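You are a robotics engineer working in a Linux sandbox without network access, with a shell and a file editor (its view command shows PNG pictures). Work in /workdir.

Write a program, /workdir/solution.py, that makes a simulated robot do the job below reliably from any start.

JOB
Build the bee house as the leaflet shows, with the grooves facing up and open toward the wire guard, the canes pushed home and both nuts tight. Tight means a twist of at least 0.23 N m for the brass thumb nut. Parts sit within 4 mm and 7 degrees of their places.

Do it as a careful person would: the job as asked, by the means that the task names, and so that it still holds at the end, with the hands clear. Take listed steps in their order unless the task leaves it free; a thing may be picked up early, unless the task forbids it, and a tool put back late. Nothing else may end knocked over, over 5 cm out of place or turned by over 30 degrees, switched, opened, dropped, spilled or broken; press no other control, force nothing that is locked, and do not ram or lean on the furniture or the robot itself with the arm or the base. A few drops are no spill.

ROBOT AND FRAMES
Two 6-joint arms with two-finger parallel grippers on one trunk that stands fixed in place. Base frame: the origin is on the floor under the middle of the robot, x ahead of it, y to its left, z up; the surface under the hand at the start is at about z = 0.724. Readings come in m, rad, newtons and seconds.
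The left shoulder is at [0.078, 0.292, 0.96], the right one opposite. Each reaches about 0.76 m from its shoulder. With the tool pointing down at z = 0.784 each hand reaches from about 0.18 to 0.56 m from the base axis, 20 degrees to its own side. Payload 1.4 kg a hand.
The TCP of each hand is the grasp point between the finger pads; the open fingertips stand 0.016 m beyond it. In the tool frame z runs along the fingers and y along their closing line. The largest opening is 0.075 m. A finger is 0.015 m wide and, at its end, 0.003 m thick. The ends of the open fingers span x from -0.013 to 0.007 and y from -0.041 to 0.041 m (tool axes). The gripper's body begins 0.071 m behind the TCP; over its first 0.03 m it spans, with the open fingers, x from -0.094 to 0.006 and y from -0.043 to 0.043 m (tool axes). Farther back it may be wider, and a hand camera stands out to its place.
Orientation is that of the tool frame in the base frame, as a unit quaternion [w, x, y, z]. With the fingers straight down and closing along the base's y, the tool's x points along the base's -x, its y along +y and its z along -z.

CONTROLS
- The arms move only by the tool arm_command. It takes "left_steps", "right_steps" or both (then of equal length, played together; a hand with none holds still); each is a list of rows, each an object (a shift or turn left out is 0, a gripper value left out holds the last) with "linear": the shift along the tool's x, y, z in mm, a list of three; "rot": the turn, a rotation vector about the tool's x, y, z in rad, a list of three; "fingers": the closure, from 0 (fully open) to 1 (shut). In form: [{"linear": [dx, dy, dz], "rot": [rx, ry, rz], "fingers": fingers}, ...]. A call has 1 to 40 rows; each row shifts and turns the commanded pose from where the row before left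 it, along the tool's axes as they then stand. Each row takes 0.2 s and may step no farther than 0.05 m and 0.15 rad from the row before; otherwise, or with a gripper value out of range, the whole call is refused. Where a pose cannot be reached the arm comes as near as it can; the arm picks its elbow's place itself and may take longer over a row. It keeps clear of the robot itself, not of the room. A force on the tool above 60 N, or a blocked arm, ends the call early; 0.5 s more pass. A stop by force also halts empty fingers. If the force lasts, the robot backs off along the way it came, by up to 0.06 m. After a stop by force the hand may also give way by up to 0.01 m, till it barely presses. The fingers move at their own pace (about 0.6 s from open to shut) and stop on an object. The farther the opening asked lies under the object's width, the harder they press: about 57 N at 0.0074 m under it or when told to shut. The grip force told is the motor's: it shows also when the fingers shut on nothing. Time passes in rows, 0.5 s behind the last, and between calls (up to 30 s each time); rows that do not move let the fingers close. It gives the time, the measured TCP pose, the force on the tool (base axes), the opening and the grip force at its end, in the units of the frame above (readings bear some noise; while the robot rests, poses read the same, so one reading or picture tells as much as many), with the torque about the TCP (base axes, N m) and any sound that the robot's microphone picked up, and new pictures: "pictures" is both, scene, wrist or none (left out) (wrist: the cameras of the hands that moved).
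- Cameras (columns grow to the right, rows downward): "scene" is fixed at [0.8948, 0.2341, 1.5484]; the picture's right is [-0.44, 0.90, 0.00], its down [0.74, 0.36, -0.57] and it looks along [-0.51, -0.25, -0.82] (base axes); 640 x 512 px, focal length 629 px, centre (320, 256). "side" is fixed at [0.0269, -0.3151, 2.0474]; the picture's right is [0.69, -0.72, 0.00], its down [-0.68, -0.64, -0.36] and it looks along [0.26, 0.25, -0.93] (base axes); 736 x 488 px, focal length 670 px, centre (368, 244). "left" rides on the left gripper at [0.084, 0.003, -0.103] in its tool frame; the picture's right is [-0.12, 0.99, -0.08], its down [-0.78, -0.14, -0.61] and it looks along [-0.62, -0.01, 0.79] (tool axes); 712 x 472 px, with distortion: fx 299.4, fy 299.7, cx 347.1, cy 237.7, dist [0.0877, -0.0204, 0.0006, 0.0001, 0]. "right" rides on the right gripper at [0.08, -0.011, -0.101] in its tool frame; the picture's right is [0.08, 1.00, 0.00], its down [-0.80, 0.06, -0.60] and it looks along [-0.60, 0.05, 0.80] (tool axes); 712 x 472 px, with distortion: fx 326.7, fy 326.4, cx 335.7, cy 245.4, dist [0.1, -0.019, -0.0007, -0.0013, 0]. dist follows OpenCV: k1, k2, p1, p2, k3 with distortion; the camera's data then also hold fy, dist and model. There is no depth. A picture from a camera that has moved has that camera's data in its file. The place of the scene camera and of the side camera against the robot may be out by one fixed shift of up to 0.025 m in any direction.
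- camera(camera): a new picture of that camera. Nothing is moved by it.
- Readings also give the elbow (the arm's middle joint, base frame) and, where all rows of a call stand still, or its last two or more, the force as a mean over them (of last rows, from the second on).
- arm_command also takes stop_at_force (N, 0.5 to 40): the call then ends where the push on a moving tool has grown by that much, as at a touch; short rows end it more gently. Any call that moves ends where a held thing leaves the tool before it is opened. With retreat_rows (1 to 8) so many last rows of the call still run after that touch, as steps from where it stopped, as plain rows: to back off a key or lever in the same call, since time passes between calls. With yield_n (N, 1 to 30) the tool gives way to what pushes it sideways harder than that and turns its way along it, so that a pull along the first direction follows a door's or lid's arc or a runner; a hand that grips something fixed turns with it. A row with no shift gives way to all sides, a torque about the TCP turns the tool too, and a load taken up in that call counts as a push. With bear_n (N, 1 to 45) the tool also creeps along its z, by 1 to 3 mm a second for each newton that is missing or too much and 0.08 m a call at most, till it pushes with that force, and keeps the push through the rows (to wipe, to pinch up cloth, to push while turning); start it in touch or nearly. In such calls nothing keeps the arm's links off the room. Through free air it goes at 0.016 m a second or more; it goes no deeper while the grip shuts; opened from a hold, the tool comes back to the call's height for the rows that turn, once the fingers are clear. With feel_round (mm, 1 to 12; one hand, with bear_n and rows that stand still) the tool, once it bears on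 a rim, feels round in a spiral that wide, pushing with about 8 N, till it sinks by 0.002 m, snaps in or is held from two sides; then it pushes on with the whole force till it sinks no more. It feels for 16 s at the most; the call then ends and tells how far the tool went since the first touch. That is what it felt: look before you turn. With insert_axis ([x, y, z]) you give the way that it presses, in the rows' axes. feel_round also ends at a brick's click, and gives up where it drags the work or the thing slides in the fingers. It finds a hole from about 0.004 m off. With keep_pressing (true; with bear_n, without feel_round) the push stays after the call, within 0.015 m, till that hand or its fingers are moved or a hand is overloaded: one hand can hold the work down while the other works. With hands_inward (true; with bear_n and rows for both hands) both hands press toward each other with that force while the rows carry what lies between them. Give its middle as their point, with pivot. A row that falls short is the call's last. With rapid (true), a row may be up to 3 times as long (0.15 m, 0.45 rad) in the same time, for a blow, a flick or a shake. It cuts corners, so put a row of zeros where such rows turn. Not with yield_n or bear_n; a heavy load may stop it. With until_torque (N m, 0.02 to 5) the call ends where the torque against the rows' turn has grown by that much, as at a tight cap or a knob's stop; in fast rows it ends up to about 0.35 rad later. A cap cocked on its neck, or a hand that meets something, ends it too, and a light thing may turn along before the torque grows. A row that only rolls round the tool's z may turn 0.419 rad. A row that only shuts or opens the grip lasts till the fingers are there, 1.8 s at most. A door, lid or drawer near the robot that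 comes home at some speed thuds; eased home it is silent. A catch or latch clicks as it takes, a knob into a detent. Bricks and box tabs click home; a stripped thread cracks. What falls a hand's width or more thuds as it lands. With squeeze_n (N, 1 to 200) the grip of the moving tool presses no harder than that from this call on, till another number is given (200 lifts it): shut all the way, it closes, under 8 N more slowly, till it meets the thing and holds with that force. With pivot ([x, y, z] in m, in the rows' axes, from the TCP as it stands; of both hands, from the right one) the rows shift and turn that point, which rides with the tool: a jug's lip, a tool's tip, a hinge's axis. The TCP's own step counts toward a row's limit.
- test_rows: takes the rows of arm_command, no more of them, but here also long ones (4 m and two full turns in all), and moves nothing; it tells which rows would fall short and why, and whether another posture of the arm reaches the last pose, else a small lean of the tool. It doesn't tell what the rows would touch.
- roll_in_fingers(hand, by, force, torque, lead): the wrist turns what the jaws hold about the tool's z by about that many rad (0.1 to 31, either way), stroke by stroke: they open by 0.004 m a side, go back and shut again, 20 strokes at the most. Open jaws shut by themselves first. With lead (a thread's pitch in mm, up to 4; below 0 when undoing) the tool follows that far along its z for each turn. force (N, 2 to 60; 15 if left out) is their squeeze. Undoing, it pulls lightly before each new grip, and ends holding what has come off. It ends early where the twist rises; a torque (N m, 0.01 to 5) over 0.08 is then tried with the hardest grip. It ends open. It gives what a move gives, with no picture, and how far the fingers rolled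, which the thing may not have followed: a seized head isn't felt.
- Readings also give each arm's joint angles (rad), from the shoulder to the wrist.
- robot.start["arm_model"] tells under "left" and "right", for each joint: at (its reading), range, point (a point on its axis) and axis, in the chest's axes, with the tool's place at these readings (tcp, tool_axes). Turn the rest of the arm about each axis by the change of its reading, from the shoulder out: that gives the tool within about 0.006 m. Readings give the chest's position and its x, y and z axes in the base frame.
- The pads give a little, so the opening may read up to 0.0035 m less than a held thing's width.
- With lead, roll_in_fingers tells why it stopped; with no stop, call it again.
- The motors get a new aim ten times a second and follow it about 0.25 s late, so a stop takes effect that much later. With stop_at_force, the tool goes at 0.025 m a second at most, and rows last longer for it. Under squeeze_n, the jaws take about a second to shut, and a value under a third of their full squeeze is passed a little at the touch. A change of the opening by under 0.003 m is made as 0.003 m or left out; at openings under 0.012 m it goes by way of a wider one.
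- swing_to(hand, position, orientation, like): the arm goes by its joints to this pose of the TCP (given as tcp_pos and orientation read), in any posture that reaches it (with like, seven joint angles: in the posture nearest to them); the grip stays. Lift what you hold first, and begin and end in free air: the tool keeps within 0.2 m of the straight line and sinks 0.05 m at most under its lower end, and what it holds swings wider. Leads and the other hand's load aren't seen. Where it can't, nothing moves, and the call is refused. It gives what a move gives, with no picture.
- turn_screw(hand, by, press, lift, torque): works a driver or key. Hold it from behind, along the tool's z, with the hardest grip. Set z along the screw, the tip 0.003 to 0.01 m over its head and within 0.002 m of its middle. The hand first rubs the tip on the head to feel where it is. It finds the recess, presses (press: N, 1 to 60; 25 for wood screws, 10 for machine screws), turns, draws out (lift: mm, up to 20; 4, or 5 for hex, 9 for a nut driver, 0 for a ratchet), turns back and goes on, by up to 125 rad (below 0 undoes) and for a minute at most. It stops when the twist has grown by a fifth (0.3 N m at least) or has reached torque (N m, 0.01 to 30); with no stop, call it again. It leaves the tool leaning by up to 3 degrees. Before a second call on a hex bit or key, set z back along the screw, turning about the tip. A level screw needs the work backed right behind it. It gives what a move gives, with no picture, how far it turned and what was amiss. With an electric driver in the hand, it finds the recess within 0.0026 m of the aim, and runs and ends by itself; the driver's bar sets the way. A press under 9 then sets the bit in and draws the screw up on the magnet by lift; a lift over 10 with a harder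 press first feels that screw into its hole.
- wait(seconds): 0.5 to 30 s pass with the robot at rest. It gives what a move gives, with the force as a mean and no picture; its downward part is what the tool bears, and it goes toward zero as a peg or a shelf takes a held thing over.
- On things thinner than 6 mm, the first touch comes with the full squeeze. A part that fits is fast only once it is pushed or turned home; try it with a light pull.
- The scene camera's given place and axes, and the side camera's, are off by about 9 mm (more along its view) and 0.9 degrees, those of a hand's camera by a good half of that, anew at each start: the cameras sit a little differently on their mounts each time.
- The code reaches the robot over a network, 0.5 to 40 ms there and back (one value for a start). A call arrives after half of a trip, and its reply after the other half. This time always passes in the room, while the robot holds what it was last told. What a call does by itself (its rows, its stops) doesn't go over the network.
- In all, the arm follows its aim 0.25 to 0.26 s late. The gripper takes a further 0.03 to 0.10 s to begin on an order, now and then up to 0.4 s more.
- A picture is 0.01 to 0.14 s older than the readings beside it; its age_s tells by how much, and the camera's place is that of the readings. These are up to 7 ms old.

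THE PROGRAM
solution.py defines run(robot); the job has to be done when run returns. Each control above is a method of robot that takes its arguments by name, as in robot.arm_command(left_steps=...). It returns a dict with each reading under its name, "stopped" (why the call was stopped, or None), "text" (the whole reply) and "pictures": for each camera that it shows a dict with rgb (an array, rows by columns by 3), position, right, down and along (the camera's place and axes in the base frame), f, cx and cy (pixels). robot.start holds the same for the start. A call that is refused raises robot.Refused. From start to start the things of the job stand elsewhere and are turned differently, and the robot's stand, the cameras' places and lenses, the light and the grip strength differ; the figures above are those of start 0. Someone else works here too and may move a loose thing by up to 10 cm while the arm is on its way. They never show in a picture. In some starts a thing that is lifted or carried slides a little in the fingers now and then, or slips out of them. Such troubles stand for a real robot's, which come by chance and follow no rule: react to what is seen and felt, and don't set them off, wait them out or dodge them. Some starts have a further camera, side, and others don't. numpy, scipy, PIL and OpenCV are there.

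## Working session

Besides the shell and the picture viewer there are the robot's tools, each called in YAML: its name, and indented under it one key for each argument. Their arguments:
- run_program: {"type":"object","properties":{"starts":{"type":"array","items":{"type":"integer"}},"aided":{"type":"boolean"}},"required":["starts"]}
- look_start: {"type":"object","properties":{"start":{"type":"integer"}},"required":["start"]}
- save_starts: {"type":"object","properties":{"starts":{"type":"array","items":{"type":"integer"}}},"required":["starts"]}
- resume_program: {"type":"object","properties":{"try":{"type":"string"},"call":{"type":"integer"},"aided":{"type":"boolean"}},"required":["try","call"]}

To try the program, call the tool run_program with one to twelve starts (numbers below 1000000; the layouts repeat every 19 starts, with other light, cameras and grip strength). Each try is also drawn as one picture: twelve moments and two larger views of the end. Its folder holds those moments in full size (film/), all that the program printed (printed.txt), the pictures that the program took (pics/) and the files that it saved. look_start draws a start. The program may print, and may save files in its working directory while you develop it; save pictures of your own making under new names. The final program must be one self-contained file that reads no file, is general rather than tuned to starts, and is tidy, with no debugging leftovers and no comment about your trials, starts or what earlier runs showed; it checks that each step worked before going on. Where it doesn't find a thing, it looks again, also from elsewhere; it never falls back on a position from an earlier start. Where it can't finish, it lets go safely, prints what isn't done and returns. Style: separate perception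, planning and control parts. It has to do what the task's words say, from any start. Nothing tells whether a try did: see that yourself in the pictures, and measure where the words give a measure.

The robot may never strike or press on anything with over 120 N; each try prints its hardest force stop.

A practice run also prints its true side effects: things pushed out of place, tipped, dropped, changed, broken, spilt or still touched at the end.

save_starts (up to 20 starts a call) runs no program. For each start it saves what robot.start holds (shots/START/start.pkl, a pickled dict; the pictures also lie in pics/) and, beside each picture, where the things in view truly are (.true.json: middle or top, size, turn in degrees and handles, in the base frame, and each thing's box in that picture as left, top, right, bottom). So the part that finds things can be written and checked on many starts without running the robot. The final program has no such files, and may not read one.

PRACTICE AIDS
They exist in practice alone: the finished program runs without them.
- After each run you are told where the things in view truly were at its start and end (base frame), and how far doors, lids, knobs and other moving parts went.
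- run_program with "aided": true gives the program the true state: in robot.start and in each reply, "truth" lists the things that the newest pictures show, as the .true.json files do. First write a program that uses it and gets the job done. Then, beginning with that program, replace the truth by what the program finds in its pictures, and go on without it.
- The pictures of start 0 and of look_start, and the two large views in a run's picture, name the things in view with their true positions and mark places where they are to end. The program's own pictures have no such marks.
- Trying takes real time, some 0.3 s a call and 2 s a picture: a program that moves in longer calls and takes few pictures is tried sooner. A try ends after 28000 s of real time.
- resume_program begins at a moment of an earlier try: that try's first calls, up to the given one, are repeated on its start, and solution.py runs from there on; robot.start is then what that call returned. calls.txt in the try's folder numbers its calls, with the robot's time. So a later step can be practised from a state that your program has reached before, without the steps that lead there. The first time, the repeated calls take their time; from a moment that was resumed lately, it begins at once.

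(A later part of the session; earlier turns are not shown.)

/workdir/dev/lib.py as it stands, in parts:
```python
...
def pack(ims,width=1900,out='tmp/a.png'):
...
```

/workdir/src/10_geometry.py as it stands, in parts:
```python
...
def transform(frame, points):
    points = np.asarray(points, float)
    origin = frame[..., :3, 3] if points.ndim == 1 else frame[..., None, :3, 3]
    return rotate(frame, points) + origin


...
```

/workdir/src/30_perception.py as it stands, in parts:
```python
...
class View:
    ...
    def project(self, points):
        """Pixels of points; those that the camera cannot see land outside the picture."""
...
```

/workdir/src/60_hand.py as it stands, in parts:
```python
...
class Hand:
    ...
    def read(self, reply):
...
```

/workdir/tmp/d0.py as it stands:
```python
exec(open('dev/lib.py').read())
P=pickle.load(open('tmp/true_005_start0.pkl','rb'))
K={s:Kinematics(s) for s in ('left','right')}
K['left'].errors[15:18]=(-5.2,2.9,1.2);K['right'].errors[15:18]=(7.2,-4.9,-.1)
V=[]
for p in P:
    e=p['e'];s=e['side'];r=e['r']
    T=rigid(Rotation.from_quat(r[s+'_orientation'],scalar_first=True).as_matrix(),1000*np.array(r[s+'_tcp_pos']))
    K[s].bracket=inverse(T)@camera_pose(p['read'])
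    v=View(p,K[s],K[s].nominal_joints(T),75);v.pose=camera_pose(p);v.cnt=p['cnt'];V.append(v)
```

View /workdir/tmp/a.png

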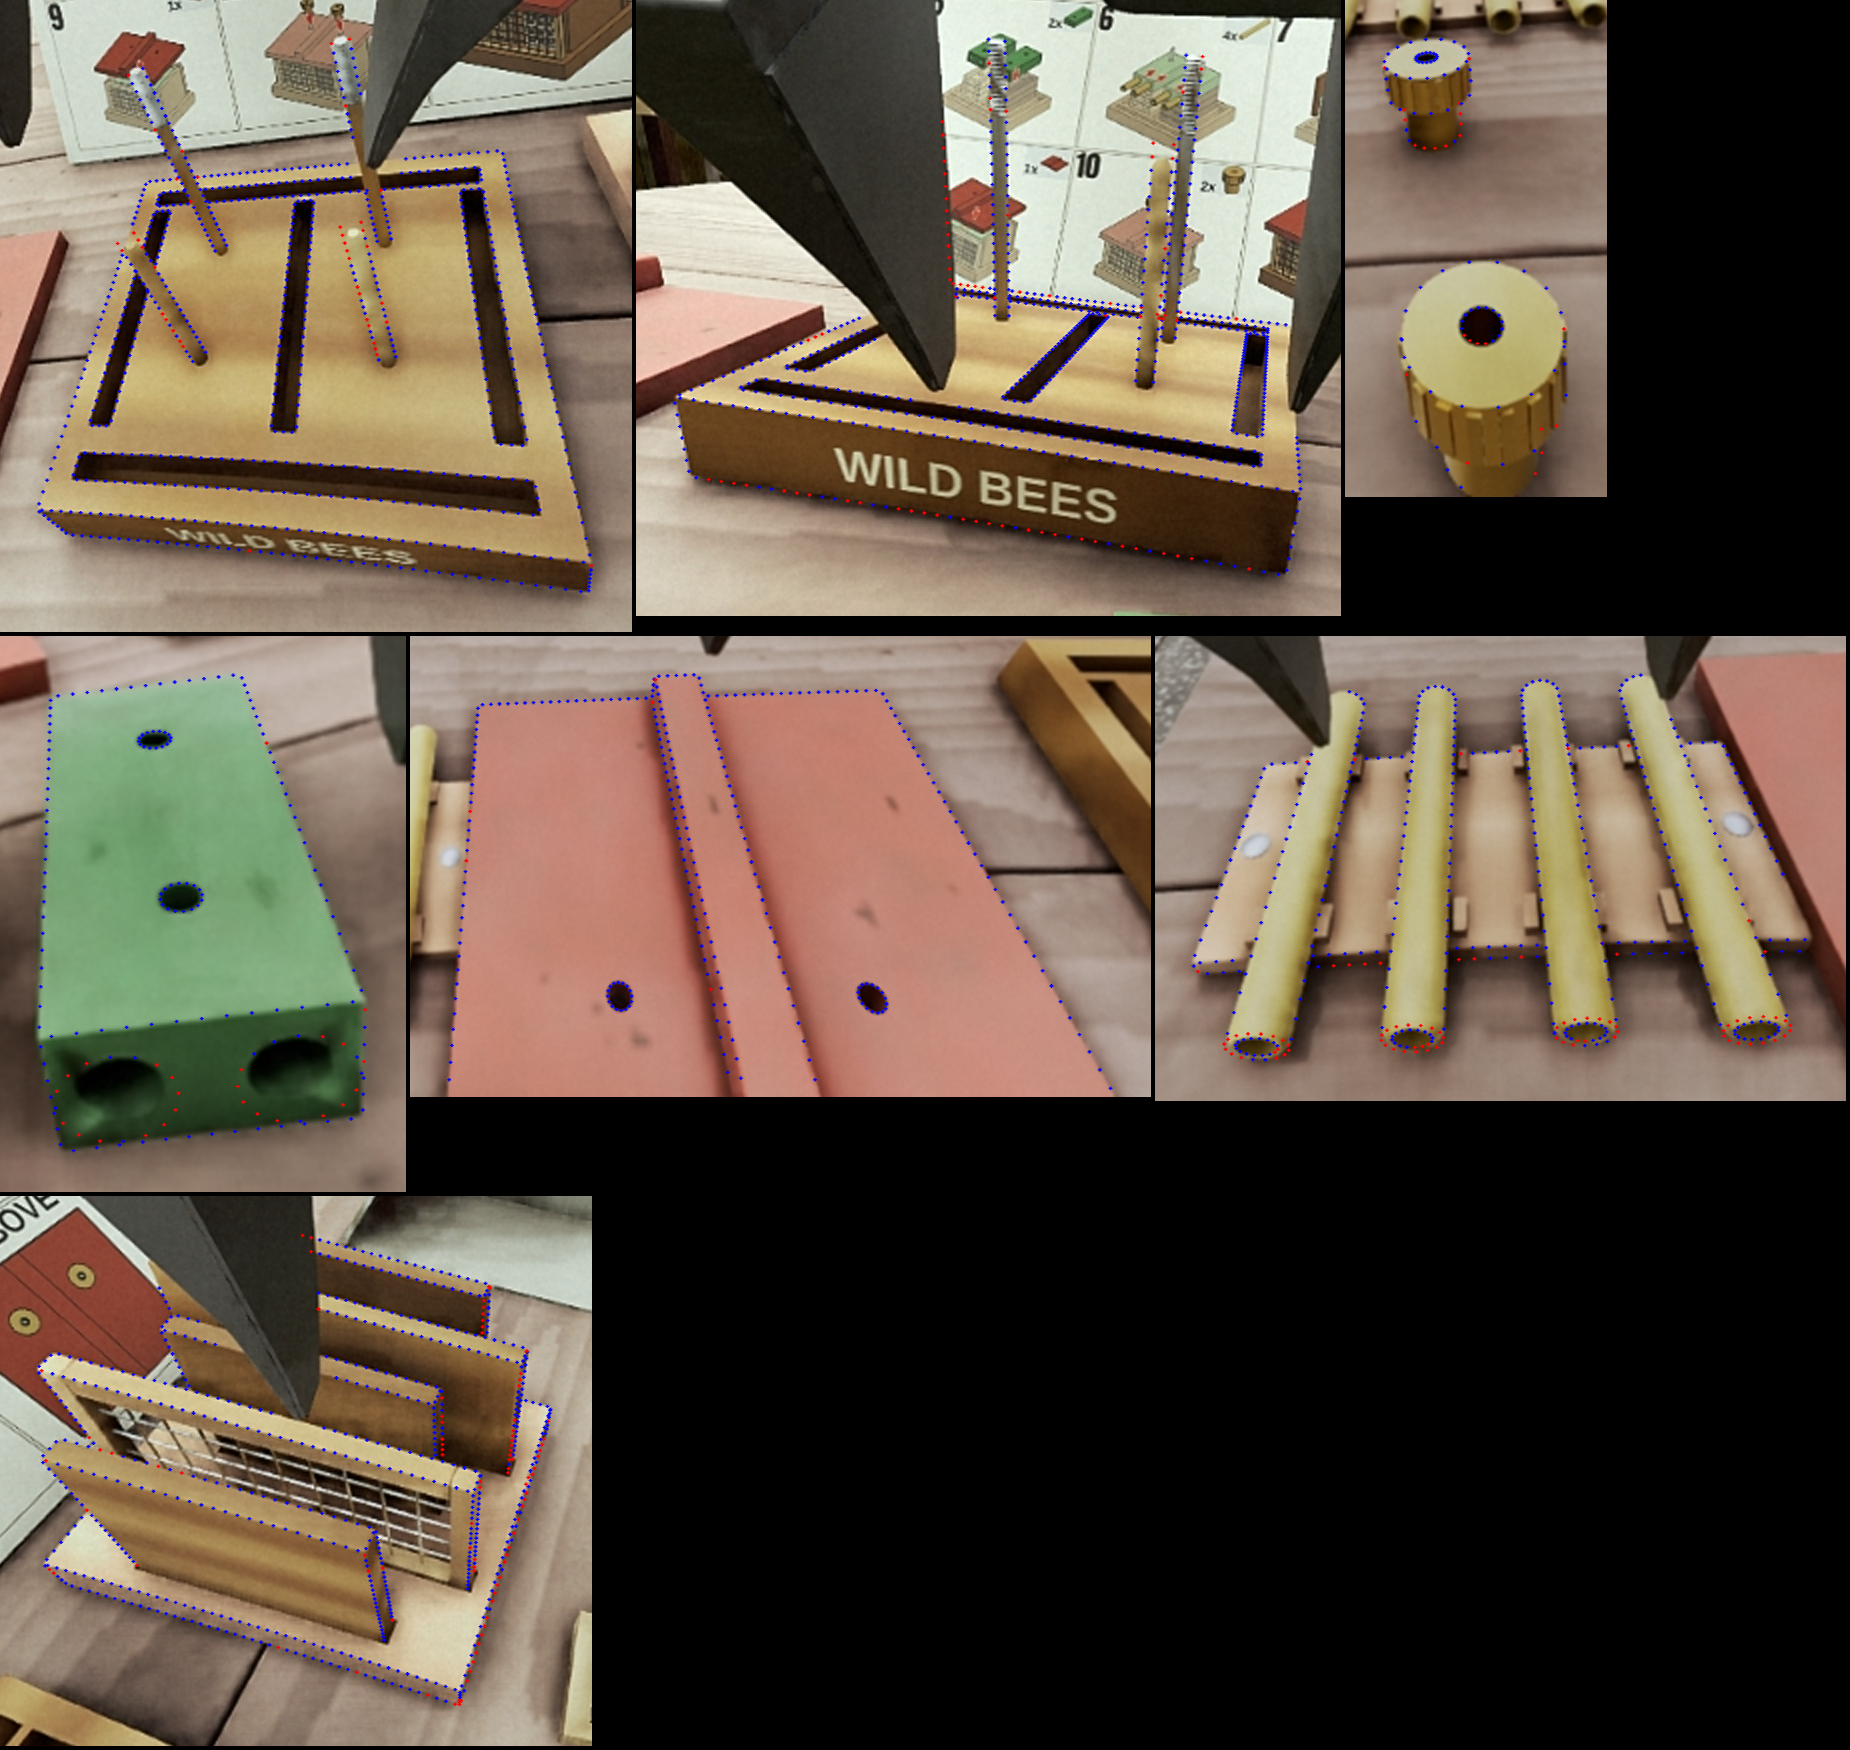

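```bash
cd /workdir; cat > tmp/d3.py <<'E'
exec(open('tmp/d0.py').read())
D,items=pickle.load(open('tmp/dims.pkl','rb'))
def rect(v,T,o,a,b,w,h,res,gam=0.6,step=5):
    u,vv=np.meshgrid(np.arange(w[0],w[1],res),np.arange(h[1],h[0],-res))
    im=cv2.remap(v.rgb[...,::-1],v.project(transform(T,(o+u[...,None]*a+vv[...,None]*b).reshape(-1,3))).reshape(u.shape+(2,)).astype(np.float32),None,cv2.INTER_CUBIC)
    im=(255*(im/255.)**gam).astype(np.uint8)
    for x in range(-100,101,step):
        for y in range(0,140,step): cv2.circle(im,(int((x-w[0])/res),int((h[1]-y)/res)),2 if x==0 or y%50==0 else 1,(0,0,255),-1)
    return im
ims=[]
B=[T for k,T in items if k=='block']
for i,T in ((71,B[1]),(69,B[1]),(39,B[0])):
    for x in (-50,-47): ims.append(rect(V[i],T,x*X,Y,Z,(-26,26),(-2,28),0.085))
G=items[7][1]
for i,s in ((12,1),(24,1),(8,-1)): ims.append(rect(V[i],G,4*s*Y,X,Z,(-80,80),(0,100),0.26,0.8))
F=items[0][1].copy();F[2,3]=723.8
for i in (24,23,71,74):
    for x in (-25,25): ims.append(rect(V[i],F,x*X-34.5*Y*(1 if i<50 else -1),Y,Z,(-10,10),(80,135),0.1,0.9))
pack(ims)
E
./py tmp/d3.py
```

```text
(no output)
```

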